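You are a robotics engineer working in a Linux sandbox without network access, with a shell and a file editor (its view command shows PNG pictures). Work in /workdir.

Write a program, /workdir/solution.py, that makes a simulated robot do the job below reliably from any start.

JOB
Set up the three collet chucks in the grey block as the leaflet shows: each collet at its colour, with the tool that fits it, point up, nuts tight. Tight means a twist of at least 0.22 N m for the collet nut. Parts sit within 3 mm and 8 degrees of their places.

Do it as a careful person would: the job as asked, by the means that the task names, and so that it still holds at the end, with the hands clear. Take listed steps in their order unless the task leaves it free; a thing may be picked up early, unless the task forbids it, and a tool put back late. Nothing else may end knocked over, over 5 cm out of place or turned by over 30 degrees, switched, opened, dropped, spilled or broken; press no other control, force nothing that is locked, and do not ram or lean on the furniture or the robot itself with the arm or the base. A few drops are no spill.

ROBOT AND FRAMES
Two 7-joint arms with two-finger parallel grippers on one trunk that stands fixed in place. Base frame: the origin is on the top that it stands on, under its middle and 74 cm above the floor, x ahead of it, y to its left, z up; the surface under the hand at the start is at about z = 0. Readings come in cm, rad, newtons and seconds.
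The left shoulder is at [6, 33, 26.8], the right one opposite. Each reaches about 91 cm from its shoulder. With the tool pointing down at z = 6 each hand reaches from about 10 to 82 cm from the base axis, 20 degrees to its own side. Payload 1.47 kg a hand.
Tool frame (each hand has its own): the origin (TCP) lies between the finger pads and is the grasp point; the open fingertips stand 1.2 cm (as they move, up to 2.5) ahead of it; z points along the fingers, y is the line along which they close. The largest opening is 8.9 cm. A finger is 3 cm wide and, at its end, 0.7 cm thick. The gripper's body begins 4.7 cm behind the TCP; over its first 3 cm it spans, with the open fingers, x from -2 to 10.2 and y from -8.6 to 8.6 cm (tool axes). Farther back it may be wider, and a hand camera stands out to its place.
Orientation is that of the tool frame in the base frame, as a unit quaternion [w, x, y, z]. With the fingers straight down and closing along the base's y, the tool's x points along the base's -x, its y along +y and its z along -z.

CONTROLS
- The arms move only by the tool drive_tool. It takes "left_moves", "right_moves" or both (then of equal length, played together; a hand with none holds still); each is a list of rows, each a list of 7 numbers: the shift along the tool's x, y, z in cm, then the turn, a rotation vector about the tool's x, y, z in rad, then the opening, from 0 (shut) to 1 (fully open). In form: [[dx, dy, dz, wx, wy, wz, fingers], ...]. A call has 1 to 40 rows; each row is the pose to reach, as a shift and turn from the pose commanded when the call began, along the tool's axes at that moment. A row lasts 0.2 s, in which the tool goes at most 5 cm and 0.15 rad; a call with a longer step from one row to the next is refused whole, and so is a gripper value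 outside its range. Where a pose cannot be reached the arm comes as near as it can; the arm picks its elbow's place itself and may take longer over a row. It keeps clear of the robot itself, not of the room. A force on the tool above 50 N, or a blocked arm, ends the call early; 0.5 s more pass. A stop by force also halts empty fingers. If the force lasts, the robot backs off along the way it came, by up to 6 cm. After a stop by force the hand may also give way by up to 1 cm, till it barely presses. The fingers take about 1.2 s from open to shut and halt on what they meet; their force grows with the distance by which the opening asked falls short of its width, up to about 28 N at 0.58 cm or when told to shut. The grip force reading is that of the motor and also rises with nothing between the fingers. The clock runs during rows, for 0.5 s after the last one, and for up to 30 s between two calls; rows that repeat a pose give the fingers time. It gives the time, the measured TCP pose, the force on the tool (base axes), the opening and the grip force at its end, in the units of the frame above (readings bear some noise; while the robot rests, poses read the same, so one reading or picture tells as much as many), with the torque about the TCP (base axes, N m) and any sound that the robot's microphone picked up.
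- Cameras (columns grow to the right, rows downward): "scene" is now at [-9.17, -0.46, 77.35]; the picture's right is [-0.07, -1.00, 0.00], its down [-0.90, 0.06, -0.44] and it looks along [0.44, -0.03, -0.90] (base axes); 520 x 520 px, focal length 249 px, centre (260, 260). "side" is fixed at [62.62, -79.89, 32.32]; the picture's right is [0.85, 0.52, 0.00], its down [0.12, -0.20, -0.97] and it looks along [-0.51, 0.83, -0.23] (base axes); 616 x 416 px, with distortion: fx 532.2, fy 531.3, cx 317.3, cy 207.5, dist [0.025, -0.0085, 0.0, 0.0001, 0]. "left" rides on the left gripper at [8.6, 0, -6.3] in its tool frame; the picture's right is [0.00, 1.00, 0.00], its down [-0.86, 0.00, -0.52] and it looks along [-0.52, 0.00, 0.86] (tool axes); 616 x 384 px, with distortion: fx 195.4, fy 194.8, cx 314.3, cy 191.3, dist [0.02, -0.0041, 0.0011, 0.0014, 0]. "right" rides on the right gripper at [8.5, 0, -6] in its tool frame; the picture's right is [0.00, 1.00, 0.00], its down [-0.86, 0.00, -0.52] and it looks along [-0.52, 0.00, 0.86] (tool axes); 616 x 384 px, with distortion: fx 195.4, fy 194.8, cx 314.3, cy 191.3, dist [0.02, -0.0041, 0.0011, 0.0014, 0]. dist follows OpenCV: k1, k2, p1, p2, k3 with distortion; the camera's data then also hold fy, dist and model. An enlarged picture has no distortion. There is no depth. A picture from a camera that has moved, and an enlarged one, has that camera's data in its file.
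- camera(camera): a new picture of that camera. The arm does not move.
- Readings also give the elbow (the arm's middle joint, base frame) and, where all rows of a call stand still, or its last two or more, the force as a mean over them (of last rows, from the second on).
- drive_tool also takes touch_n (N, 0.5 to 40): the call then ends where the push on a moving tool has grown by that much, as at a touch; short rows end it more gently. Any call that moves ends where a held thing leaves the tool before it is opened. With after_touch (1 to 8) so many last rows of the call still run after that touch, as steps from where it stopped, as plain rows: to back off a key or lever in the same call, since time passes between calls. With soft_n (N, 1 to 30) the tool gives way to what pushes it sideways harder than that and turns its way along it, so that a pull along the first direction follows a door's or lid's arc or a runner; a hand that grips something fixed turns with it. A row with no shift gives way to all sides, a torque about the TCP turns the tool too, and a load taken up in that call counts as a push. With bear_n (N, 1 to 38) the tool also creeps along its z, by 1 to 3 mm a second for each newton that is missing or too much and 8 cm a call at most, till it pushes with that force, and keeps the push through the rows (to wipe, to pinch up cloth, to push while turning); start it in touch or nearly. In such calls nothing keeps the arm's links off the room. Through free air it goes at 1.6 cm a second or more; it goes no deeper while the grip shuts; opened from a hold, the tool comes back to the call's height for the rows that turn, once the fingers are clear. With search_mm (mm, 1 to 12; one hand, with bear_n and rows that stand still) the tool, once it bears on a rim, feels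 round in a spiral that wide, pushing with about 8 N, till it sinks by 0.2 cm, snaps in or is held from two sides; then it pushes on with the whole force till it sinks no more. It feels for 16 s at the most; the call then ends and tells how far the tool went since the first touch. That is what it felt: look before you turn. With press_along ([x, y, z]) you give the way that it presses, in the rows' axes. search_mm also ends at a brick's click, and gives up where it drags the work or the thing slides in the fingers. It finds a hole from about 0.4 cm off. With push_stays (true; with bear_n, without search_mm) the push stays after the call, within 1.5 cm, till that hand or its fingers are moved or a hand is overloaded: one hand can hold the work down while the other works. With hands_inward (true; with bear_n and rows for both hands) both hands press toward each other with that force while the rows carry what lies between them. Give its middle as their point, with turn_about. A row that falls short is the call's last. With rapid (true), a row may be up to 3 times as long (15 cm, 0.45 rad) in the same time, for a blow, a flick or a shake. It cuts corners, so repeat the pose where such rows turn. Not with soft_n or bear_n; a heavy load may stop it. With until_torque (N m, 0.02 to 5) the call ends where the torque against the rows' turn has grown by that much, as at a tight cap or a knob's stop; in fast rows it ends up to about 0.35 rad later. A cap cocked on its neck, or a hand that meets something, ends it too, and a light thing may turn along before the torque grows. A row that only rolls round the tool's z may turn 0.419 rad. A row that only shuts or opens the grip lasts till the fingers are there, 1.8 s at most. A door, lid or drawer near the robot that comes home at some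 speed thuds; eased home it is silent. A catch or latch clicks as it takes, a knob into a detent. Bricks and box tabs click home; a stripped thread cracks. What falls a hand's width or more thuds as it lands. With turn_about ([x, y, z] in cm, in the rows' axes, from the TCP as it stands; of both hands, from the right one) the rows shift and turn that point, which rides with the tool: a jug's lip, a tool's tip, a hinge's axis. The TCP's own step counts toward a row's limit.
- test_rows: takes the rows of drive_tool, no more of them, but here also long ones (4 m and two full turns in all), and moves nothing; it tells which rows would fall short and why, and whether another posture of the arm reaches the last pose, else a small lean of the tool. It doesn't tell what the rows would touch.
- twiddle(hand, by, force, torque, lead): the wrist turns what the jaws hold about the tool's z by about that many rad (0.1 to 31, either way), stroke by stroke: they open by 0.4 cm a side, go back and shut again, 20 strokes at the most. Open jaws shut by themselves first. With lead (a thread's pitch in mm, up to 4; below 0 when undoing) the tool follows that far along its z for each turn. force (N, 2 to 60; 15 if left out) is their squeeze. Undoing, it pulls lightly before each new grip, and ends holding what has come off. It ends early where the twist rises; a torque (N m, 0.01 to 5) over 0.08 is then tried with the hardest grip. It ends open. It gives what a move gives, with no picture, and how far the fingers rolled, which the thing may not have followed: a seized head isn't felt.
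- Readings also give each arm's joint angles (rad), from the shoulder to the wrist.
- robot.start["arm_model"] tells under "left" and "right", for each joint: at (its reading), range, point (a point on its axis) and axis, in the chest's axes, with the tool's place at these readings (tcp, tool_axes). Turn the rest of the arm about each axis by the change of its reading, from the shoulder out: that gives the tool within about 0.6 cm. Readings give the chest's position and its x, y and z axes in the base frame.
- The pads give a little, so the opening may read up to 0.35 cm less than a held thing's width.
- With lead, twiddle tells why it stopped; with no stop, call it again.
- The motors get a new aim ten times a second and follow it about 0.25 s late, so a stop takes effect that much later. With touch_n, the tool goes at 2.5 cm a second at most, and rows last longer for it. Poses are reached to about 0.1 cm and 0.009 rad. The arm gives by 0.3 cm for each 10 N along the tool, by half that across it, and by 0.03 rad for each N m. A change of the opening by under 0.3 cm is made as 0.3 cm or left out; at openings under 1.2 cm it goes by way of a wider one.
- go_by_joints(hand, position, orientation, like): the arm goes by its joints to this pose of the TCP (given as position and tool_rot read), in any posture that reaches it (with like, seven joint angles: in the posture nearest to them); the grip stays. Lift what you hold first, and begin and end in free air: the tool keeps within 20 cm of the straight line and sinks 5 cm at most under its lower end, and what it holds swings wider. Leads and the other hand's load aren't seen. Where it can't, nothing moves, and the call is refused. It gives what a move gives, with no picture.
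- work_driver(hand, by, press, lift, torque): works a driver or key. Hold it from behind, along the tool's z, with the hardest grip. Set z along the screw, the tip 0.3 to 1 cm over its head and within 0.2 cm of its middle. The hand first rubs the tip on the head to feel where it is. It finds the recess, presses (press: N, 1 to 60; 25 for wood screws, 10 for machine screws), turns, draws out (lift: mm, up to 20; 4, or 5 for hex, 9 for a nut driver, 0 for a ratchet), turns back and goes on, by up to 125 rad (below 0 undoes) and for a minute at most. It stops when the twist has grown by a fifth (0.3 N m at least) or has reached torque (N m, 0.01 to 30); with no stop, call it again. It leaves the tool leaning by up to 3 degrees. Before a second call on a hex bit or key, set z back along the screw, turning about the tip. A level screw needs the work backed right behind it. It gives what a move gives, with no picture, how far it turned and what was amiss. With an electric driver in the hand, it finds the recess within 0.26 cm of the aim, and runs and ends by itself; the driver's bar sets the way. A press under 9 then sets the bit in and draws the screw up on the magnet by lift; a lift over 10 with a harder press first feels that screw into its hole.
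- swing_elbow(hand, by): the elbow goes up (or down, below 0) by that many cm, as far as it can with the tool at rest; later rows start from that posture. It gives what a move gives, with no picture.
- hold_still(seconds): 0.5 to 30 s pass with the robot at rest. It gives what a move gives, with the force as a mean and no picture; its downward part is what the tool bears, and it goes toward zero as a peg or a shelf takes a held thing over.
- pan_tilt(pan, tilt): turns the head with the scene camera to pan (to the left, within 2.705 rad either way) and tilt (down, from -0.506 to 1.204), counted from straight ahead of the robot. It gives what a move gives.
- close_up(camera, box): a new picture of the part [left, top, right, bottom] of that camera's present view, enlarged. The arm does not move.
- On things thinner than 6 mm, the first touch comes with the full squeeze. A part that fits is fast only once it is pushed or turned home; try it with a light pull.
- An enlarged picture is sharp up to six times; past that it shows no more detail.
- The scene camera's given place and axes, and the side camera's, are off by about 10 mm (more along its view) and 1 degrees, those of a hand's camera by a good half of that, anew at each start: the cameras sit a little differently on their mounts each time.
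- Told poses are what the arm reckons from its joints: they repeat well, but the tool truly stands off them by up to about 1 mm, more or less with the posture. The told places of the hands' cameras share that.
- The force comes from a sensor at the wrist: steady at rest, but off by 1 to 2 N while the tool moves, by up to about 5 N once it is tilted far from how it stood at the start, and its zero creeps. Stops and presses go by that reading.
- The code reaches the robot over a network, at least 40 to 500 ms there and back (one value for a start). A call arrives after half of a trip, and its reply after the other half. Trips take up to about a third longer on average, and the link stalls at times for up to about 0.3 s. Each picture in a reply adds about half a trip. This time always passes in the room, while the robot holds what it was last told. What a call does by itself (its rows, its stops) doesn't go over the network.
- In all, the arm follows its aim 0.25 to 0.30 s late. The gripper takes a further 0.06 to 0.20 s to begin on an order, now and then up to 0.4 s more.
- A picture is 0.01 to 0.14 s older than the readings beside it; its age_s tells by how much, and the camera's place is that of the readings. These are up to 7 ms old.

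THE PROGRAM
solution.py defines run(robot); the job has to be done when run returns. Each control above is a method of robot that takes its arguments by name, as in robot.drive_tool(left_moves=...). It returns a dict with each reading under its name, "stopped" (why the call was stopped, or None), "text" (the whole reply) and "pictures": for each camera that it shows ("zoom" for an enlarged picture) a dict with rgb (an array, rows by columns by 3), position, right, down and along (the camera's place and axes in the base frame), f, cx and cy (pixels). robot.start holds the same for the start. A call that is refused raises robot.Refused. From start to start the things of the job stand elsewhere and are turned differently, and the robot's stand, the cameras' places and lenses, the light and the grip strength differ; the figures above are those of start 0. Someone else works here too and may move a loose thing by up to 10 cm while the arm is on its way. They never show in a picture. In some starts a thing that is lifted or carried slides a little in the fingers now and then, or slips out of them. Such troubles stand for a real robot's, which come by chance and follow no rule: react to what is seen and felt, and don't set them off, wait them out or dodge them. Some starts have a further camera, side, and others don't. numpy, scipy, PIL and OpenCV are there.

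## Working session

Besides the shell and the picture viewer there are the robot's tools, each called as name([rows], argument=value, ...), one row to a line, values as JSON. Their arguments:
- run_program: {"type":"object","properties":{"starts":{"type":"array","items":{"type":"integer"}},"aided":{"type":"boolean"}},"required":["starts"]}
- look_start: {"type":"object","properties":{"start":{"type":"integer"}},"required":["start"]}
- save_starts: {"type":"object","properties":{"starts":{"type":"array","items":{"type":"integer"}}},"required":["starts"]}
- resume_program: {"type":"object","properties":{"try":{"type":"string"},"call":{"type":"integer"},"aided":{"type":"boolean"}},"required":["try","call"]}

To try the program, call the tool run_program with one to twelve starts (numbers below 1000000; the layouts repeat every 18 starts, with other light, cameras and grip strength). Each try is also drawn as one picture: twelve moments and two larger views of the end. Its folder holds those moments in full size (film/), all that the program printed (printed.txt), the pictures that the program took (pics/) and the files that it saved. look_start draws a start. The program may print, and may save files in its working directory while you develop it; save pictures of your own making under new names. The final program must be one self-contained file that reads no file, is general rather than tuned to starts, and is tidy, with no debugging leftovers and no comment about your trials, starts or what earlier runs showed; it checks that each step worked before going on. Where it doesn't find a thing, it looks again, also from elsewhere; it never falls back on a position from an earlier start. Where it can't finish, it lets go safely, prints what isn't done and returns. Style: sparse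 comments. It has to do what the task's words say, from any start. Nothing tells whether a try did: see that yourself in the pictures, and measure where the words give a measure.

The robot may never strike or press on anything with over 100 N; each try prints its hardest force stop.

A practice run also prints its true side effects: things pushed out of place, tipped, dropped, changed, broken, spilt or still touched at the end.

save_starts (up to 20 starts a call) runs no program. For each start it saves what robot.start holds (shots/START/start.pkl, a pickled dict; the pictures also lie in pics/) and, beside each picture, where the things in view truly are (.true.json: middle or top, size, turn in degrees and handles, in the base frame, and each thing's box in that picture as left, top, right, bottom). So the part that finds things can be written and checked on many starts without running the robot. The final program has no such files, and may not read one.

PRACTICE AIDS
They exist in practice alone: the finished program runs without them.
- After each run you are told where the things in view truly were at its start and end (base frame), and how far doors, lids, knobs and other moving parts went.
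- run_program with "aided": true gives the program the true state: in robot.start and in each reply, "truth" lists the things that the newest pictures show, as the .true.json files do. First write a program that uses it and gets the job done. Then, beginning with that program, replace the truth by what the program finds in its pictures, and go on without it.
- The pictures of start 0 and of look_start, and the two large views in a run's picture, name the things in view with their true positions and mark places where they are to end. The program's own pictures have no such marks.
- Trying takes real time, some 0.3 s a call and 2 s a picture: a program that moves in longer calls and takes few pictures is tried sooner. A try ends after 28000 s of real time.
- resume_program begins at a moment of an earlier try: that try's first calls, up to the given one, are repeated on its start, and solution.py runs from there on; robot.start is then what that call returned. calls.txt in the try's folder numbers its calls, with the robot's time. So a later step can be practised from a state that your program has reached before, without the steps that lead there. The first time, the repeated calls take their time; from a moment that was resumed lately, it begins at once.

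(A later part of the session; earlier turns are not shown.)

```bash
cd /workdir; cat src/a_geom.py src/b_kin.py src/c_hand.py
```

```text
"""Sets up the three collet chucks in the grey block: chucks, collets, tools, nuts (cm, rad, N)."""
import itertools
from collections import deque, namedtuple

import cv2
import numpy as np
from scipy.ndimage import gaussian_filter1d
from scipy.optimize import least_squares
from scipy.spatial.transform import Rotation


class Trouble(Exception):
    """A step did not work out."""


# ---------------------------------------------------------------- poses and solids

X, Y, Z = np.eye(3)
rad = np.radians
norm = np.linalg.norm


def unit(v):
    return v / np.maximum(norm(v, axis=-1, keepdims=True), 1e-9)


def wrap(angle, period=2 * np.pi):
    return (angle + period / 2) % period - period / 2


def rot(vector):
    return Rotation.from_rotvec(vector).as_matrix()


def rotvec(matrix):
    return Rotation.from_matrix(matrix).as_rotvec()


def pose(at=(0, 0, 0), turn=np.eye(3)):
    T = np.eye(4)
    T[:3, :3], T[:3, 3] = turn, at
    return T


def inverse(T):
    return pose(-T[:3, 3] @ T[:3, :3], T[:3, :3].T)


def apply(T, points):
    return np.asarray(points, float) @ T[:3, :3].T + T[:3, 3]


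def shifted(T, by):
    return pose(T[:3, 3] + by, T[:3, :3])


def turned(T, vector, about):
    R = rot(vector)
    return pose(about + R @ (T[:3, 3] - about), R @ T[:3, :3])


def swing(a, b):
    """The shortest rotation vector that takes direction a to direction b."""
    normal = np.cross(a, b)
    return (unit(normal) if norm(normal) > 1e-6 else unit(np.cross(a, X + 2 * Y))) * np.arctan2(norm(normal), a @ b)


def angle_between(a, b):
    return np.arccos(np.clip(unit(a) @ unit(b), -1, 1))


def bearing(v):
    return np.arctan2(v[1], v[0])


def heading(angle):
    return np.array([np.cos(angle), np.sin(angle), 0])


def facing(yaw, pitch=0):
    """Fingers down, the camera looking towards yaw; a positive pitch raises the camera's side."""
    return rot(Z * yaw) @ np.diag([-1.0, 1, -1]) @ rot(Y * pitch)


def between(A, B, step, turn):
    """Poses along the straight way from A (left out) to B."""
    shift, spin = B[:3, 3] - A[:3, 3], rotvec(A[:3, :3].T @ B[:3, :3])
    n = max(1, int(np.ceil(max(norm(shift) / step, norm(spin) / turn))))
    return [pose(A[:3, 3] + shift * k / n, A[:3, :3] @ rot(spin * k / n)) for k in range(1, n + 1)]


SPHERE = np.array([np.sqrt(1 - z * z) * heading(2.4 * k) + z * Z for k, z in enumerate(np.linspace(-0.99, 0.99, 80))])


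def around(point, radius):
    return point + radius * SPHERE


class Solid:
    """A box (three half sizes) or a cylinder (radius, half length) to keep clear of."""

    def __init__(self, T, half, slack=0.0):
        self.T, self.back, self.half, self.slack = T, inverse(T), np.array(half, float), slack

    @classmethod
    def rod(cls, a, b, radius, slack=0.0):
        a, b = np.array(a, float), np.array(b, float)
        return cls(pose((a + b) / 2, rot(swing(Z, unit(b - a)))), (radius, norm(b - a) / 2), slack)

    @classmethod
    def ball(cls, centre, radius):
        return cls(pose(centre), (0, 0, 0), radius)

    def corners(self):
        core = np.sign(SPHERE) * self.half if len(self.half) == 3 else np.column_stack(
            [unit(SPHERE[:, :2]) * self.half[0], np.clip(1.6 * SPHERE[:, 2], -1, 1) * self.half[1]])
        return apply(self.T, core + self.slack * SPHERE)

    def distance(self, points):
        p = np.abs(apply(self.back, points))
        if len(self.half) == 2:
            p = np.stack([np.hypot(p[..., 0], p[..., 1]), p[..., 2]], -1)
        p -= self.half
        return norm(np.maximum(p, 0), axis=-1) + np.minimum(p.max(-1), 0) - self.slack


def clearance(centres, radii, solids, sight=5):
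    """The smallest gap between balls (..., n, 3) and the solids, for each leading index; exact up to sight."""
    gap = np.full(centres.shape[:-2], 20.0)
    flat = centres.reshape(-1, 3)
    sizes = np.broadcast_to(radii, centres.shape[:-1]).ravel()
    for solid in solids:
        near = np.flatnonzero(norm(flat - solid.T[:3, 3], axis=1) - sizes < norm(solid.half) + solid.slack + sight)
        if len(near):
            gaps = np.full(len(flat), 20.0)
            gaps[near] = solid.distance(flat[near]) - sizes[near]
            gap = np.minimum(gap, gaps.reshape(centres.shape[:-1]).min(-1))
    return gap


# ---------------------------------------------------------------- the robot's shape

OPENING = 8.88
POLE = [Solid.rod((0, 0, 0), (0, 0, 8), 5.2), Solid(pose((-1.6, 0, 9.3)), (9.7, 2.9, 1.8)),
        Solid.rod((0.2, 0, 10), (-19.5, 0, 75), 2.0), Solid.ball((-14, 0, 78), 9)]


def tip_reach(width):
    """How far the fingertips stand ahead of the TCP at this opening."""
    return np.sqrt(5.5 ** 2 - (width / 2 - 0.9) ** 2) - 2.99


def gripper_balls(width):
    """Rows of x, y, z, radius in the tool frame that fill the fingers, the body and the camera."""
    tip, pad = tip_reach(width), width / 2
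    lever = np.arccos((pad - 0.9) / 5.5) - 0.55
    knuckle = np.array([3.5 + 4.4 * np.cos(lever), -9.1 + 4.4 * np.sin(lever)])
    hinge = np.array([pad + 2.6, tip - 6.1])
    side = [(x, pad + 0.35, tip - z, 0.35) for x in (-1.15, -0.4, 0.4, 1.15) for z in (0.35, 1.0)]
    side += [(x, pad + 0.55, tip - z, 0.55) for x in (-0.95, 0, 0.95) for z in (1.9, 2.8, 3.6)]
    side += [(0, pad + 1.2, tip - 4.6, 1.1), (0, *hinge, 1.2), (0, *knuckle, 1.1), (0, *(knuckle + hinge) / 2, 1.1),
             (0, *(knuckle + (3.5, -9.1)) / 2, 1.2), (0, 3, -6.7, 2.1), (0, 2.2, -9.5, 3.0), (0, 0.8, -13, 4.0)]
    middle = [(0, 0, -6.7, 2.1), (-3.8, 0, -10.5, 1.8), (9.0, 0, -7.0, 2.3), (6.3, 0, -9.5, 1.4), (0, 0, -17, 4.4)]
    return np.array(side + [(x, -y, z, r) for x, y, z, r in side] + middle)


class Chain:
    """Kinematics of one arm; every method takes many postures (rows of joint angles) at once."""

    def __init__(self, model, chest):
        self.zero = np.array(model["at"])
        self.low, self.high = np.array(model["range"]).T
        self.points, self.axes = apply(chest, model["point"]), np.array(model["axis"]) @ chest[:3, :3].T
        self.axes = unit(self.axes)
        self.tool = chest @ pose(model["tcp"], Rotation.from_matrix(np.transpose(model["tool_axes"])).as_matrix())
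        self.cross = np.array([np.cross(np.eye(3), a) for a in self.axes])
        shoulder, upper, elbow, wrist = self.points[[1, 2, 3, 5]]
        bend = wrist + self.axes[4] * ((elbow - wrist) @ self.axes[4])
        neck = self.tool[:3, 3] - 24.7 * self.tool[:3, 2]
        balls = [(1, shoulder, 10.0), (2, upper, 6.0), (2, (shoulder + upper) / 2, 5.5), (3, elbow, 7.0)]
        balls += [(4, bend + (wrist - bend) * k, 5.0) for k in (0.15, 0.35, 0.55, 0.75)]
        balls += [(4, wrist, 5.5), (5, neck, 5.5), (5, (neck + wrist) / 2, 5.5), (5, neck + 4 * self.tool[:3, 2], 4.8)]
        self.link, self.centres, self.radii = (np.array(c) for c in zip(*balls))
        self.base = shoulder * (1, 1, 0)
        self.column = [Solid.rod(self.base, self.base + top * Z, radius)
                       for top, radius in ((1, 6.35), (4, 5.9), (9, 5.3), (31, 4.7))]
        self.column.append(Solid(pose(self.base + (-7.5, 0, 3)), (3.5, 2.5, 3)))

    def links(self, q):
        R, t = np.broadcast_to(np.eye(3), (len(q), 3, 3)), np.zeros((len(q), 3))
        sin, cos = np.sin(q - self.zero)[..., None, None], np.cos(q - self.zero)[..., None, None]
        turns, shifts = [], []
        for j, (K, point) in enumerate(zip(self.cross, self.points)):
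            joint = np.eye(3) + sin[:, j] * K + (1 - cos[:, j]) * (K @ K)
            t = t + R @ point
            R = R @ joint
            t = t - R @ point
            turns.append(R)
            shifts.append(t)
        return np.stack(turns, 1), np.stack(shifts, 1)

    def tools(self, q, links=None):
        R, t = links or self.links(q)
        T = np.tile(np.eye(4), (len(q), 1, 1))
        T[:, :3, :3], T[:, :3, 3] = R[:, 6] @ self.tool[:3, :3], R[:, 6] @ self.tool[:3, 3] + t[:, 6]
        return T

    def balls(self, q):
        R, t = self.links(q)
        return np.einsum("bkij,kj->bki", R[:, self.link], self.centres) + t[:, self.link]

    def solve(self, q, goals, rounds):
        """Least-motion inverse kinematics. Gives the postures and what they miss the goals by."""
        for k in range(rounds + 1):
            R, t = self.links(q)
            T = self.tools(q, (R, t))
            miss = np.hstack([(goals[..., :3, 3] - T[:, :3, 3]) / 20,
                              rotvec(goals[..., :3, :3] @ T[:, :3, :3].transpose(0, 2, 1))])
            if k == rounds:
                return q, 20 * norm(miss, axis=1)
            axes = np.einsum("bkij,kj->bki", R, self.axes)
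            levers = T[:, None, :3, 3] - np.einsum("bkij,kj->bki", R, self.points) - t
            J = np.concatenate([np.cross(axes, levers) / 20, axes], 2)
            step = (J @ np.linalg.solve(J.transpose(0, 2, 1) @ J + 0.002 * np.eye(6), miss[..., None]))[..., 0]
            q = np.clip(q + step / np.maximum(1, np.abs(step).max(1, keepdims=True) / 0.5), self.low, self.high)

    def margin(self, q):
        return np.minimum(q - self.low, self.high - q).min(-1)

    def seeds(self, goal):
        """Starting postures: elbow up and swung to either side, wrist both ways."""
        azimuth = bearing(goal[:3, 3] - 20 * goal[:3, 2] - self.base) * np.sign(self.axes[0, 2])
        same_way = np.sign(self.axes[0, 2] * self.axes[2, 2])
        return np.clip([(azimuth + elbow, -0.2, -elbow * same_way, 2.2, flip, bend, spin)
                        for elbow in (0, -0.8, 0.8) for flip, bend in ((0, 1.2), (2.2, -0.8), (-2.2, -0.8))
                        for spin in (-2, 0, 2)], self.low, self.high)


# ---------------------------------------------------------------- planning an arm's moves

EMPTY = np.zeros((0, 4))
Stance = namedtuple("Stance", "T q width load")  # load: balls that cover what is held, in the tool frame
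Plan = namedtuple("Plan", "cost route way q")  # way: the poses that lead to the route (None: by joints); q: the posture there


class Route:
    """Tool poses to follow with the fingers that wide, the cost of choosing them, and whatever the caller wants back."""

    def __init__(self, cost, poses, width=OPENING, tag=None):
        self.cost, self.poses, self.width, self.tag = cost, poses, width, tag

    def dearer(self, by):
        return Route(self.cost + by, self.poses, self.width, self.tag)

    def steps(self, n=4):
        out = [self.poses[0]]
        for A, B in zip(self.poses, self.poses[1:]):
            shift, spin = B[:3, 3] - A[:3, 3], rotvec(A[:3, :3].T @ B[:3, :3])
            out += [pose(A[:3, 3] + shift * k / n, A[:3, :3] @ rot(spin * k / n)) for k in range(1, n + 1)]
        return np.array(out)


def place_balls(T, balls):
    return np.einsum("...ij,kj->...ki", T[..., :3, :3], balls[:, :3]) + T[..., None, :3, 3]


def lowest_point(T, width, load=EMPTY):
    balls = np.vstack([gripper_balls(width), load])
    return (place_balls(T, balls)[..., 2] - balls[:, 3]).min(-1)


def hand_gap(T, solids, width, load=EMPTY):
    """Room to spare round a hand at poses T; the bulky parts ask for more than the fingertips."""
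    balls = gripper_balls(width)
    balls[:, 3] += np.where(balls[:, 3] < 0.6, 0, np.where(balls[:, 3] < 1.5, 0.2, 0.5))
    balls = np.vstack([balls, load])
    centres = place_balls(T, balls)
    return np.minimum(clearance(centres, balls[:, 3], solids), (centres[..., 2] - balls[:, 3]).min(-1))


class Planner:
    """Finds ways from a stance to routes. solids are avoided on the way there, near along the route itself."""

    def __init__(self, hand, stance, solids, near):
        self.chain, self.stance, self.solids, self.near = hand.chain, stance, solids, near
        self.robot_parts = POLE + hand.other.body()

    def gap(self, T):
        return hand_gap(T, self.solids, self.stance.width, self.stance.load)

    def self_gap(self, T, width):
        balls = gripper_balls(width)
        return clearance(place_balls(T, balls), balls[:, 3], self.chain.column + self.robot_parts)

    def arm_gap(self, q, solids):
        """Room to spare round the arm's links."""
        chain = self.chain
        centres, radii = chain.balls(q), chain.radii
        room = clearance(centres[:, 1:], radii[1:], solids + self.robot_parts)
        room = np.minimum(room, (centres[..., 2] - radii).min(1))
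        own = clearance(centres[:, 5:], radii[5:], chain.column)
        balls = gripper_balls(OPENING)[-5:]
        hand = np.concatenate([place_balls(chain.tools(q), balls), centres[:, 7:]], 1)
        gaps = norm(hand[:, :, None] - centres[:, None, :3], axis=-1) - radii[:3]
        fold = (gaps - np.concatenate([balls[:, 3], radii[7:]])[:, None]).min((1, 2))
        return np.minimum(np.minimum(room, own), fold + 2) - 1.5

    def follow(self, q, paths):
        """The postures that the arm takes along paths (n, steps, 4, 4), and which paths it keeps to."""
        postures, kept = [], np.ones(len(q), bool)
        least = min(0.06, self.chain.margin(self.stance.q) - 0.02)
        for k in range(paths.shape[1]):
            after, miss = self.chain.solve(q, paths[:, k], 3)
            kept &= (miss < 0.4) & (np.abs(after - q).max(1) < 0.7) & (self.chain.margin(after) > least)
            q = after
            postures.append(q)
        return np.stack(postures, 1), kept

    def posture_cost(self, Q):
        """Cost of postures (n, steps, 7) along routes; infinite where the arm has no room."""
        gap = self.arm_gap(Q.reshape(-1, 7), self.near).reshape(Q.shape[:2]).min(1)
        elbow = self.chain.balls(Q[:, -1])[:, 3, 2]
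        return (np.where(gap > 0, 0.2 * np.maximum(0, 4 - gap), np.inf) + 0.02 * np.maximum(0, 50 - elbow)
                + 4 * np.maximum(0, 0.5 - self.chain.margin(Q).min(1))
                + 2 * np.maximum(0, 0.5 - np.abs(Q[..., 5]).min(1)) + 4 * (Q[:, -1, 5] < 0))

    def arc(self, B, long_way, rise, steep):
        """Round the arm's base to B, higher by rise; a steep arc goes straight up first and straight down last."""
        A, base = self.stance.T, self.chain.base
        a, b = A[:3, 3] - base, B[:3, 3] - base
        spin = wrap(bearing(B[:3, 1]) - bearing(A[:3, 1]))
        spin -= long_way * 2 * np.pi * np.sign(spin)
        tilt = rotvec(A[:3, :3].T @ rot(-spin * Z) @ B[:3, :3])
        t = np.linspace(0, 1, 33)[1:, None]
        s = ramp(t, 1 / 8, 7 / 8) if steep else t
        azimuth = bearing(a) + s * (bearing(b) - bearing(a))
        radius = np.hypot(*a[:2]) * (1 - s) + np.hypot(*b[:2]) * s
        radius += np.maximum(0, 27 - radius) * np.sin(np.pi * s) * min(1, norm(a - b) / 25)
        level = a[2] + s * (b[2] - a[2])
        level += np.maximum(0, min(a[2], b[2]) + rise - level) * np.minimum(1, (8 if steep else 3) * np.minimum(t, 1 - t))
        path = np.tile(np.eye(4), (len(s), 1, 1))
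        path[:, :3, :3] = rot(s * spin * Z) @ A[:3, :3] @ rot(s * tilt)
        path[:, :3, 3] = base + np.hstack([radius * np.cos(azimuth), radius * np.sin(azimuth), level])
        return path

    def roomy(self, path):
        """Tells whether the hand has room all along a path; near a tight end, less will do."""
        path = np.concatenate([[self.stance.T], path])
        away = norm(path - path[[0, -1], None], axis=(2, 3))
        return all((gap > np.minimum(least, (gap[[0, -1], None] - 0.15 + 0.1 * away).min(0))).all()
                   for gap, least in ((self.gap(path), 1.2), (self.self_gap(path, self.stance.width), 2.0)))

    def straight_plans(self, routes):
        """Ways to the routes that keep the arm's posture."""
        start, tried = self.stance, []
        for route, long_way in itertools.product(routes, (0, 1)):
            for rise, steep in (0, 0), (3, 0), (3, 1), (7, 0), (7, 1), (12, 0), (12, 1), (20, 1), (30, 1):
                path = self.arc(route.poses[0], long_way, rise, steep)
                if self.roomy(path):
                    tried.append((route, path, 0.01 * rise))
                    break
        if not tried:
            return []
        paths = np.array([np.concatenate([path, route.steps()]) for route, path, _ in tried])
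        Q, kept = self.follow(np.tile(start.q, (len(tried), 1)), paths)
        plans, least = [], min(0, self.arm_gap(start.q[None], self.solids)[0] - 0.3)
        for k in np.flatnonzero(kept):
            route, path, cost = tried[k]
            transit = Q[k, :len(path)]
            if self.arm_gap(transit, self.solids).min() > least:
                cost += route.cost + self.posture_cost(Q[k, None, len(path):])[0] + 0.1 * np.abs(np.diff(transit, axis=0)).sum()
                plans.append(Plan(cost, route, path, transit[-1]))
        return plans

    def joint_plans(self, routes):
        """Postures from which the routes can be followed."""
        start = self.stance.q
        seeds = [np.vstack([start, self.chain.seeds(route.poses[-1])]) for route in routes]
        which = np.repeat(np.arange(len(routes)), len(seeds[0]))
        paths = np.array([route.steps()[::-1] for route in routes])[which]
        q, miss = self.chain.solve(np.vstack(seeds), paths[:, 0], 30)
        good = np.flatnonzero((miss < 0.1) & (self.chain.margin(q) > 0.06))
        if not len(good):
            return []
        Q, kept = self.follow(q[good], paths[good])
        cost = self.posture_cost(Q[:, ::-1]) + 0.1 * np.abs(Q[:, -1] - start).sum(1) + np.where(kept, 0.3, np.inf)
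        plans = []
        for k, route in enumerate(routes):
            mine, taken = np.flatnonzero(which[good] == k), []
            for j in mine[np.argsort(cost[mine])]:
                if len(taken) < 2 and all(norm(Q[j, -1] - other) > 0.6 for other in taken):
                    taken.append(Q[j, -1])
                    plans.append(Plan(route.cost + cost[j], route, None, Q[j, -1]))
        return plans

    def joint_way(self, goal):
        """Postures that lead to the goal posture through free air."""
        def gap(q):
            T = self.chain.tools(q)
            return np.min([self.gap(T) - 1.5, self.self_gap(T, self.stance.width) - 2.2, self.arm_gap(q, self.solids)], 0)

        def free(a, b):
            way = np.linspace(a, b, 3 + int(np.abs(b - a).max() / 0.07))
            leeway = [min(0, g) - 0.3 + 4 * np.abs(way - end).max(1) for g, end in zip(end_gaps, ends)]
            return (gap(way) > np.minimum(0.5, np.minimum(*leeway))).all()

        start = self.stance.q
        ends = np.array([start, goal])
        end_gaps = gap(ends)
        if free(start, goal):
            return [goal]
        for rise in (6, 14, 24):
            a, b = self.chain.solve(ends, np.array([shifted(T, Z * rise) for T in self.chain.tools(ends)]), 15)[0]
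            if free(a, b) and free(start, a) and free(b, goal):
                return [a, b, goal]
        rng = np.random.default_rng(0)
        for spread in (0.3, 0.6, 1.0, 1.4):
            vias = start + rng.uniform(0.2, 0.8, (80, 1)) * (goal - start) + rng.normal(0, spread, (80, 7))
            vias = vias[self.chain.margin(vias) > 0.15]
            vias = vias[gap(vias) > 2] if len(vias) else vias
            for via in sorted(vias, key=lambda v: norm(v - start) + norm(v - goal))[:15]:
                if free(start, via) and free(via, goal):
                    return [via, goal]
        return None

    def screen(self, routes):
        """The routes on which the hand itself has room, the cheapest first."""
        kept = []
        for width in {route.width for route in routes}:
            alike = [route for route in routes if route.width == width]
            steps = np.array([route.steps(2) for route in alike])
            room, own = hand_gap(steps, self.near, width).min(1), self.self_gap(steps, width).min(1)
            kept += [route.dearer(1.5 * max(0, 0.8 - r) + 1.5 * max(0, 3.2 - o))
                     for route, r, o in zip(alike, room, own) if r > 0.08 and o > 1.6]
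        return sorted(kept, key=lambda route: route.cost)

    def plans(self, routes, sequel=None, batch=16, effort=200):
        """Plans for the routes, the cheapest first. sequel(plan) is the cost of what has to follow a plan."""
        routes, fresh, rated = self.screen(routes)[:10 * batch], [], []
        for spent in range(effort):
            fresh.sort(key=lambda plan: plan.cost)
            rated.sort(key=lambda plan: plan.cost)
            hopes = [routes[0].cost + 1.5 if routes else np.inf, fresh[0].cost if fresh else np.inf,
                     rated[0].cost - 0.3 - 0.1 * spent if rated else np.inf]
            if min(hopes) == np.inf:
                return
            if hopes[2] == min(hopes):
                yield rated.pop(0)
            elif hopes[1] == min(hopes):
                plan = fresh.pop(0)
                rated.append(plan._replace(cost=plan.cost + (sequel(plan) if sequel else 0)))
            else:
                first, routes = routes[:batch], routes[batch:]
                loaded = len(self.stance.load)
                fresh += self.straight_plans(first) if loaded else self.straight_plans(first[:6]) + self.joint_plans(first)


def paced(start, path, step=3.5, turn=0.13):
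    """Rows of an even pace along a path, starting gently and ending at rest."""
    fine = [T for A, B in zip([start] + list(path), path) for T in between(A, B, step / 4, turn / 4)]
    rows, last = [], start
    for T, following in zip(fine, fine[1:]):
        off = inverse(last) @ following
        ease = min(1.0, 0.4 + 0.3 * len(rows))
        if norm(off[:3, 3]) > ease * step or norm(rotvec(off[:3, :3])) > ease * turn:
            rows.append(T)
            last = T
    return rows + [path[-1]] * 3


# ---------------------------------------------------------------- moving a hand

class Lost(Trouble):
    """A part has left the fingers."""

    def __init__(self, thing):
        super().__init__(f"the {thing.shape.name} slipped out of the fingers")
        self.thing = thing


class Hand:
    """One arm. aim is its commanded pose; held is the thing in its fingers, at pose grip in the tool frame."""

    def __init__(self, robot, name, readings):
        start = robot.start
        self.robot, self.name, self.readings = robot, name, readings
        self.chain = Chain(start["arm_model"][name], pose(start["chest position"], np.transpose(start["chest axes"])))
        self.other, self.held, self.grip, self.grasp = None, None, None, 0.0
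        self.aim, self.opening = self.T, min(1.0, self.width / OPENING)
        self.camera = Camera(self)

    @property
    def T(self):
        w, x, y, z = self.readings[self.name + "_tool_rot"]
        return pose(self.readings[self.name + "_position"], Rotation.from_quat([x, y, z, w]).as_matrix())

    q = property(lambda self: np.array(self.readings[self.name + "_joint angles"], float))
    width = property(lambda self: self.readings[self.name + "_width"])
    load = property(lambda self: self.held.shape.balls(self.grip) if self.held else EMPTY)
    stance = property(lambda self: Stance(self.aim, self.q, self.width, self.load))

    def call(self, control, /, **arguments):
        reply = getattr(self.robot, control)(**arguments)
        self.readings.update(reply)
        if self.held:
            self.held.T = self.T @ self.grip
            if "left the tool" in (reply["stopped"] or ""):
                self.aim = self.T
                self.readings.update(self.robot.drive_tool(**{self.name + "_moves": self.rows([self.aim] * 4)}))
            if self.width < 0.5 * self.grasp:
                self.aim = self.T
                raise Lost(self.disown())
        return reply

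    def hold(self, thing, grip):
        self.held, self.grip, self.grasp = thing, grip, self.width
        thing.T, thing.holder = self.T @ grip, self

    def disown(self):
        thing, self.held = self.held, None
        thing.holder = None
        return thing

    def rows(self, poses):
        back = inverse(self.aim)
        return [[*map(float, D[:3, 3]), *map(float, rotvec(D[:3, :3])), float(self.opening)]
                for D in (back @ T for T in poses)]

    def drive(self, poses, **options):
        """Plays the poses as rows. Tells whether the hand got to the last one."""
        while poses:
            count = next((k for k, T in enumerate(poses[:40])
                          if k and norm(rotvec(self.aim[:3, :3].T @ T[:3, :3])) > 2.4), 40)
            part, poses = poses[:count], poses[count:]
            reply = self.call("drive_tool", **{self.name + "_moves": self.rows(part)}, **options)
            off = inverse(part[-1]) @ self.T
            arrived = not reply["stopped"] and norm(off[:3, 3]) < 0.6 and norm(rotvec(off[:3, :3])) < 0.05
            exact = arrived and norm(off[:3, 3]) < 0.15 and "bear_n" not in options
            self.aim = part[-1] @ pose(0.2 * off[:3, 3], rot(0.2 * rotvec(off[:3, :3]))) if exact else self.T
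            if reply["stopped"] and not options and "left the tool" not in reply["stopped"]:
                raise Trouble(f"the {self.name} hand was stopped on its way")
            if not arrived:
                return False
        return True

    def feel(self, *goals, step=0.45, touch=4.0):
        """Goes from goal to goal until the hand touches something. Tells whether it got all the way."""
        poses = [T for A, B in zip((self.aim,) + goals, goals) for T in between(A, B, step, 0.05)]
        return self.drive(poses + [goals[-1]] * 2, touch_n=touch)

    def set_gap(self, width):
        self.opening = float(np.clip(width / OPENING, 0, 1))
        self.drive([self.aim] * 3)

    def rest(self, seconds=0.5):
        self.call("hold_still", seconds=seconds)

    def test(self, poses):
        keep = np.unique(np.linspace(0, len(poses) - 1, min(len(poses), 20)).round().astype(int))
        return self.robot.test_rows(**{self.name + "_moves": self.rows([poses[k] for k in keep])})["text"]

    def in_reach(self, poses):
        return not poses or "every row is in reach" in self.test(poses)

    def arm(self, links=8):
        centres = self.chain.balls(self.q[None])[0]
        return self.chain.column + [Solid.ball(c, r + 1) for c, r in zip(centres[:links], self.chain.radii)]

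    def body(self):
        """This arm and hand as solids for the other one to keep clear of."""
        balls = gripper_balls(self.width)
        balls = np.vstack([balls[balls[:, 3] > 1.1], [0, 0, 0, max(3.0, self.width / 2 + 1.5)]])
        return self.arm(None) + [Solid.ball(apply(self.T, ball[:3]), ball[3] + 1) for ball in balls]

    def go_by_joints(self, way, goal):
        postures = [q for a, b in zip([self.q] + way, way) for q in np.linspace(a, b, 2 + int(np.abs(b - a)[:6].max() / 1.1))[1:]]
        for q, target in zip(postures, list(self.chain.tools(np.array(postures)))[:-1] + [goal]):
            x, y, z, w = Rotation.from_matrix(target[:3, :3]).as_quat()
            try:
                reply = self.call("go_by_joints", hand=self.name, position=target[:3, 3].tolist(),
                                  orientation=[float(v) for v in (w, x, y, z)], like=q.tolist())
            except self.robot.Refused:
                return False
            if reply["stopped"] or norm(self.T[:3, 3] - target[:3, 3]) > 0.5:
                self.aim = self.T
                raise Trouble(f"the {self.name} arm was stopped on its way")
            self.aim = target
        self.rest()
        return True

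    def carry_out(self, plan, planner):
        """Tells whether the hand has come to the start of the plan's route and can follow it."""
        first, *rest = plan.route.poses
        if plan.way is not None:
            return self.in_reach([*plan.way, *rest]) and self.drive(paced(self.aim, plan.way))
        if rest and "no clear posture" in self.test(rest[-1:]):
            return False
        way = planner.joint_way(plan.q)
        return bool(way) and self.go_by_joints(way, first) and self.in_reach(rest)

    def go(self, routes, solids, near=None, sequel=None):
        """Moves to the first pose of the best route that can be followed. Gives that route, or None."""
        for _ in range(5):
            origin = self.stance
            planner = Planner(self, origin, solids, near or solids)
            for plan in itertools.islice(planner.plans(routes, sequel), 40):
                if self.carry_out(plan, planner):
                    return plan.route
                if plan.way is None:
                    routes = [route for route in routes if route.poses is not plan.route.poses]
                if np.abs(self.q - origin.q).max() > 0.02:
                    break
            else:
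                break
        return None
```

```bash
cd /workdir; cat src/d_see.py src/e_shapes.py
```

```text
# ---------------------------------------------------------------- pictures

TABLE, HOLE, DARK, SLATE, STEEL, BRIGHT, RED, BLUE, YELLOW, GOLD, WOOD, FLANK, PAPER, UNKNOWN = range(14)
SHADES = np.array([(1, 1, 1), (.1, .1, .1), (.3, .27, .32), (.5, .55, .7), (1.05, 1, 1.05), (1.8, 1.6, 1.7),
                   (1.7, .5, .5), (.5, .7, 1.6), (1.9, 1.4, .3), (1.2, .7, .1), (1.4, 1, .65), (.8, .55, .32),
                   (1.6, 1.5, 1.4), (1, 1, 1)])
COLOURED = (RED, BLUE, YELLOW, GOLD, WOOD, FLANK)


def ramp(x, zero, one):
    return np.clip((x - zero) / (one - zero), 0, 1)


def hues(tones):
    """Lightness, redness and blueness on a log scale."""
    r, g, b = np.moveaxis(np.log(tones + 0.06) - np.log(1.06), -1, 0).astype(np.float32)
    return (r + g + b) / 3, r - g, b - g


def likeness(tones, burnt):
    """For each material, how much each pixel (given relative to the table's colour) looks like it."""
    light, a, b = hues(tones)
    chroma = np.hypot(a, b)
    grey, black = ramp(chroma, 0.28, 0.18), ramp(light, -0.7, -1.05)
    white = burnt * grey * ramp(light, 0.1, 0.2)
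    table = ramp(chroma, 0.075, 0.04) * (1 - black) * ramp(light, 0.55, 0.35) * (1 - white)
    cream = ramp(a - b, 0.03, 0.06) * ramp(chroma, 0.2, 0.14) * ramp(light, -0.6, -0.3)
    bluish = ramp(b, 0.035, 0.07) * grey
    dark = np.maximum(black * grey, bluish * ramp(light, -0.05, -0.3) * ramp(a, -0.04, 0))
    warm = ramp(-b, 0.1, 0.2) * ramp(a, 0.03, 0.1) * ramp(a + b, 0.45, 0.25)
    golden = ramp(-b - a, 0.15, 0.35)
    wood = warm * (1 - golden) * ramp(a, 0.1, 0.17)
    return np.array([
        table, ramp(light, -0.4, -0.8), dark,
        np.maximum(black * grey, bluish * ramp(light, 0.3, 0.1) * ramp(a, 0.06, 0.02)),
        np.maximum(grey * (1 - 0.3 * table - 0.6 * dark), 0.4 * wood), grey * (0.4 + 0.6 * ramp(light, 0, 0.35)),
        ramp(a + b, 0.2, 0.45) * ramp(a, 0.2, 0.35), ramp(b, 0.24, 0.36), warm * golden, warm * golden,
        *[np.maximum(wood, 0.4 * black)] * 2, np.clip(cream + white, 0.45, 1) * (1 - table), 1 + 0 * table], np.float32)


def fill(image, uv, value):
    cv2.fillConvexPoly(image, np.round(np.clip(uv, -2e4, 2e4) * 16).astype(np.int32), int(value), shift=4)


def picture_pose(picture):
    axes = np.transpose([picture["right"], picture["down"], picture["along"]])
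    return pose(picture["position"], Rotation.from_matrix(axes).as_matrix())


class Lens:
    """A pinhole camera at pose T (x to the right, y down, z along the view)."""

    def __init__(self, T, f, centre, size):
        self.T, self.f, self.centre, self.size = T, f, np.array(centre, float), np.array(size)

    def pixels(self, seen):
        return self.centre + self.f * seen[..., :2] / np.maximum(seen[..., 2:], 0.5)

    def project(self, points):
        return self.pixels(apply(inverse(self.T), points))

    def at_height(self, uv, z):
        uv = (np.asarray(uv, float) - self.centre) / self.f
        rays = np.concatenate([uv, np.ones_like(uv[..., :1])], -1) @ self.T[:3, :3].T
        return self.T[:3, 3] + rays * (z - self.T[2, 3]) / np.minimum(rays[..., 2:], -0.02)

    def scale(self, point):
        """Pixels for each cm at that point."""
        return self.f / max(0.5, apply(inverse(self.T), point)[2])

    def inside(self, uv, border=0):
        return ((uv >= border) & (uv <= self.size - 1 - border)).all(-1)

    def grid(self):
        return np.stack(np.meshgrid(*map(np.arange, self.size)), -1)


class View(Lens):
    """An undistorted picture whose colours are taken relative to the table's."""

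    def __init__(self, picture, camera, tool, width, robot_solids):
        self.rgb = np.asarray(picture["rgb"], np.float32)
        super().__init__(tool @ camera.mount, picture["f"], (picture["cx"] - 0.5, picture["cy"] - 0.5), self.rgb.shape[1::-1])
        self.camera, self.tool, self.width = camera, tool, width
        balls = gripper_balls(width)[:-4]
        self.robot = [Solid(s.T, s.half, s.slack + 0.5) for s in robot_solids]
        self.robot += [Solid.ball(apply(tool, b[:3]), b[3] + 0.25) for b in balls]
        self.blocked = self.covered(self.robot)
        smooth = cv2.GaussianBlur(self.rgb, (0, 0), 0.9)
        floor = self.at_height(self.grid(), 0)
        self.on_table = (np.abs(floor[..., 0] - 33) < 41) & (np.abs(floor[..., 1]) < 73)
        if camera.tint is None:
            camera.tint = commonest_colour(smooth[(np.abs(floor[..., 0] - 25) < 25) & (np.abs(floor[..., 1]) < 55)])
        light, a, b = hues(smooth / camera.tint)
        bare = self.on_table & (np.hypot(a, b) < 0.03) & (np.abs(light) < 0.6) & (smooth.max(2) < 245)
        tint = np.median(smooth[bare], 0) if bare.mean() > 0.1 else camera.tint
        self.tones = (self.rgb / tint).astype(np.float32)
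        self.likeness = likeness(smooth / tint, ramp(smooth.max(2), 238, 250))

    def covered(self, solids):
        image, back = np.zeros(self.size[::-1], np.uint8), inverse(self.T)
        for solid in solids:
            seen = apply(back, solid.corners())
            seen = seen[seen[:, 2] > np.maximum(0.5, 0.05 * norm(seen, axis=1))]
            if len(seen) > 2:
                fill(image, cv2.convexHull(self.pixels(seen).astype(np.float32))[:, 0], 1)
        return image > 0

    def linkage(self):
        """The pixels that the links behind the fingers may cover."""
        tip, pad = tip_reach(self.width), self.width / 2
        return self.covered([Solid(self.tool @ pose((0, side * (pad + 2.2), tip - 5.9)), (1.9, 1.9, 2.3)) for side in (-1, 1)])

    def error_at(self, point):
        """How well this picture tells the place of a thing there."""
        ray = point - self.T[:3, 3]
        return 0.008 * max(0, norm(ray) - 10) * norm(ray) / max(1, abs(ray[2])) + 0.6 / self.scale(point) + (not self.camera.calibrated)


def commonest_colour(pixels):
    pixels = pixels[pixels.min(1) > 45]
    _, a, b = hues(pixels / 130)
    counts, *bounds = np.histogram2d(a, b, 80, [(-0.4, 0.4)] * 2)
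    i, j = np.unravel_index(cv2.GaussianBlur(counts, (0, 0), 1).argmax(), counts.shape)
    return np.median(pixels[np.hypot(a - bounds[0][i] - 0.005, b - bounds[1][j] - 0.005) < 0.025], 0)


class Camera:
    """A hand's camera; mount is its pose in the tool frame."""

    def __init__(self, hand):
        self.hand, self.full = hand, hand.robot.start["pictures"][hand.name]
        self.mount = inverse(hand.T) @ picture_pose(self.full)
        self.tint, self.calibrated = None, False

    def take(self, points):
        """A picture, enlarged so that it just holds the points."""
        hand, full = self.hand, self.full
        size = np.array(full["rgb"].shape[1::-1])
        uv = np.clip(Lens(hand.T @ self.mount, full["f"], (full["cx"], full["cy"]), size).project(points), 0, size)
        half = size * np.clip(((np.ptp(uv, axis=0) + 14) / size).max() / 2, 1 / 12, 1 / 2)
        centre = np.clip((uv.min(0) + uv.max(0)) / 2, half, size - half)
        box = [int(round(v)) for v in (*(centre - half), *(centre + half))]
        picture = hand.robot.close_up(camera=hand.name, box=box)["pictures"]["zoom"]
        return View(picture, self, hand.T, hand.width, hand.arm() + hand.other.body() + POLE)

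    def calibrate(self, table_point):
        self.take(around(table_point, 22))
        views = []
        for width in (1.5, 5, OPENING):
            self.hand.set_gap(width)
            self.hand.rest()
            views.append(self.take(apply(self.hand.T, 1.2 * fingers_shape(width).corners + SPHERE[::4, None] * 0.6).reshape(-1, 3)))
            views[-1].width = width
        mount, support = mount_from_fingers(views, self.mount)
        if support > 0.7:
            self.mount, self.calibrated = mount, True


# ---------------------------------------------------------------- what the things look like

def circle(z, radius, y=0.0):
    angles = np.linspace(0, 2 * np.pi, 48, endpoint=False)
    return np.stack([radius * np.cos(angles), y + radius * np.sin(angles), z + 0 * angles], 1)


def lathe(material, *profile):
    return material, np.vstack([circle(z, radius) for z, radius in profile]), None


def disc(material, z, radius, side=1, y=0.0):
    return material, circle(z, radius, y), side * Z


def box(material, xs, ys, zs, normal=None):
    return material, np.array(list(itertools.product(xs, ys, zs)), float), normal


class Shape:
    """Convex pieces (material, corners, normal if flat) stacked along z, with the foot at the origin.

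    key is the material to search for. bulk lists (pose, half sizes) of the solids that fill the shape."""

    def __init__(self, name, key, pieces, bulk=None, count=1):
        self.name, self.key, self.pieces, self.count = name, key, pieces, count
        self.corners = np.vstack([piece[1] for piece in pieces])
        low, high = self.corners.min(0), self.corners.max(0)
        self.middle, self.length, self.radius = (low + high) / 2, high[2], high[:2].max()
        self.span = norm(self.corners - self.middle, axis=1).max()
        self.levels = np.array([piece[1][:, 2].mean() for piece in pieces]).round(3)
        self.keyed = np.vstack([corners for material, corners, _ in pieces if material == key])
        self.anchor, self.round, self.sunk = self.keyed.mean(0), bulk is None, -np.inf
        self.bulk = bulk or [(pose((0, 0, (a + b) / 2)), (radius, (b - a) / 2)) for a, b, radius in
                             {(c[:, 2].min(), c[:, 2].max(), norm(c[:, :2], axis=1).max().round(2))
                              for _, c, normal in pieces if normal is None and len(c) > 8}]

    def outlines(self, lens, seen):
        """Material, pixels and corners of each piece's outline, back to front; seen is the pose before the lens."""
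        eye = inverse(seen)[:3, 3]
        for k in np.argsort(-np.abs(self.levels - eye[2]), kind="stable"):
            material, corners, normal = self.pieces[k]
            if normal is None or normal @ unit(eye - corners[0]) > 0.05:
                points = apply(seen, corners)
                if points[:, 2].max() > 1:
                    uv = np.clip(lens.pixels(points), -2e4, 2e4)
                    hull = cv2.convexHull(uv.astype(np.float32), returnPoints=False)[:, 0]
                    yield material, uv[hull], corners[hull]

    def paint(self, image, lens, T, value=None):
        for material, uv, _ in self.outlines(lens, inverse(lens.T) @ T):
            fill(image, uv, material if value is None else value)
        return image

    def above(self, level):
        """The pieces, cut off below that level."""
        return [(material, np.column_stack([corners[:, :2], np.maximum(corners[:, 2], level)]), normal)
                for material, corners, normal in self.pieces if corners[:, 2].max() > level + 0.1]

    def balls(self, T):
        """Rows of x, y, z, radius that cover a round shape at pose T."""
        return np.array([(*apply(T @ part, z * Z), radius + 0.2) for part, (radius, half) in self.bulk
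                         for z in np.linspace(-half, half, 2 * int(np.ceil(half / radius)) + 1)[1::2]])

    def cut(self, level):
        """What shows of a round shape that is sunk up to that level."""
        if level <= 0:
            return self
        shape = Shape(self.name, self.key, self.above(level))
        shape.sunk = level + 0.02
        return shape

    def settled(self, T, floor=0.0):
        return shifted(T, Z * (floor - apply(T, self.corners)[:, 2].min()))


BLOCK_TOP, SOCKETS = 5.36, (7.5, 0, -7.5)
CARRIER_PITCH, RACK_PITCH = 6.8, 4.8


def block_shape():
    pieces = [box(SLATE, (-3.82, 3.82), (-13.9, 13.9), (0, 0.4)), box(SLATE, (-3.82, 3.82), (-11.78, 11.78), (0, BLOCK_TOP))]
    for colour, y in zip((RED, BLUE, YELLOW), SOCKETS):
        label = (y - 2.23, y + 2.23)
        pieces += [box(colour, (-3.61, -2.645), label, [BLOCK_TOP], Z), box(colour, [-3.82], label, (3.65, 4.95), -X)]
        pieces += [box(BRIGHT, (-0.67, 0.67), (y + side * 1.77, y + side * 2.72), [BLOCK_TOP + 0.82], Z) for side in (-1, 1)]
    return Shape("grey block", BLUE, pieces, [(pose((0, 0, 0.3)), (3.82, 13.9, 0.3)), (pose((0, 0, 2.7)), (3.82, 11.8, 2.7)),
                                              (pose((0, 0, 5.6)), (0.7, 10.3, 0.6))])


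def chuck_shape():
    wing = np.linspace(-1, 1, 21) * np.arccos(0.805 / 2.3)
    flange = [(DARK, np.array([(side * 2.3 * np.cos(a), 2.3 * np.sin(a), z) for a in wing for z in (4.8, 6.7)]), None)
              for side in (-1, 1)] + [box(DARK, (-0.9, 0.9), (-1.63, 1.63), (4.8, 6.7))]
    return Shape("chuck", DARK, [lathe(STEEL, (0, 0.89), (4.8, 1.59)), *flange, lathe(STEEL, (6.7, 1.53), (8.3, 1.53)),
                                 lathe(STEEL, (8.3, 1.39), (9.45, 1.36), (9.6, 1.26))], count=3)


def collet_shape(name, colour, bore):
    return Shape(name, colour, [lathe(STEEL, (0, 0.87), (0.7, 1), (2.45, 1)), lathe(colour, (2.45, 1), (3.27, 1)),
                                lathe(STEEL, (3.27, 0.98), (3.4, 0.88)), disc(colour, 3.4, 0.86),
                                disc(STEEL, 3.4, bore + 0.17), disc(HOLE, 3.4, bore + 0.06)])


def tool_shape(name, material, radius, tip):
    return Shape(name, material, [lathe(material, (0, radius), (8.4, radius), (8.8, tip))])


def wooden_shape(name, half, pitch, hole):
    x, y, z = half
    return Shape(name, WOOD, [box(FLANK, (-x, x), (-y, y), (0.25, 2 * z)), box(WOOD, (-x, x), (-y, y), [2 * z], Z)]
                 + [disc(HOLE, 2 * z, hole, y=k * pitch) for k in (-1, 0, 1) if hole], [(pose((0, 0, z)), half)])


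def fingers_shape(width):
    tip, pad = tip_reach(width) - 0.228, 0.497 * width
    layers = (1.383, 0, 0.22, 3.48, -0.105), (1.638, 0.22, 0.687, 3.5, 0), (0.836, 0.687, 1.38, 3.5, 0.89)
    return Shape("fingers", DARK, [box(DARK, (-x, x), (side * (pad + inner), side * (pad + outer)), (tip - back, tip - front))
                                   for side in (-1, 1) for x, inner, outer, back, front in layers], bulk=[None])


BLOCK, CHUCK = block_shape(), chuck_shape()
CARRIER = wooden_shape("chuck carrier", (2.9, 10, 2.7), CARRIER_PITCH, 1.62)
RACK = wooden_shape("drill block", (2, 7, 1.5), RACK_PITCH, 0)
TOPS = {BLOCK: (3.8, 11.8, BLOCK_TOP), CARRIER: (2.9, 10, 5.4), RACK: (2, 7, 3)}
LEAFLET = Shape("leaflet", PAPER, [(PAPER, np.array([(x, y, z) for x, z in ((-9.65, 0), (4.3, 26.4)) for y in (-21, 21)]), None)],
                [(pose((-0.9, 0, 12.3), rot(Y * 0.486)), (2, 21, 15)), (pose((4, 0, 8)), (6, 21, 8))])
BORE = Shape("empty hole", HOLE, [disc(HOLE, 2.5, 0.42)], bulk=[None])
NUT = Shape("nut", DARK, [lathe(DARK, (0, 1.88), (1.8, 1.87), (2.05, 1.74)), disc(HOLE, 2.05, 0.74), disc(HOLE, 0, 1.4, -1)],
            count=3)
COLLETS = [collet_shape("red collet", RED, 0.42), collet_shape("blue collet", BLUE, 0.52),
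           collet_shape("yellow collet", YELLOW, 0.62)]
TOOLS = [tool_shape("gold drill", GOLD, 0.4, 0.05), tool_shape("silver reamer", STEEL, 0.5, 0.38),
         tool_shape("black tap", DARK, 0.6, 0.35)]
```

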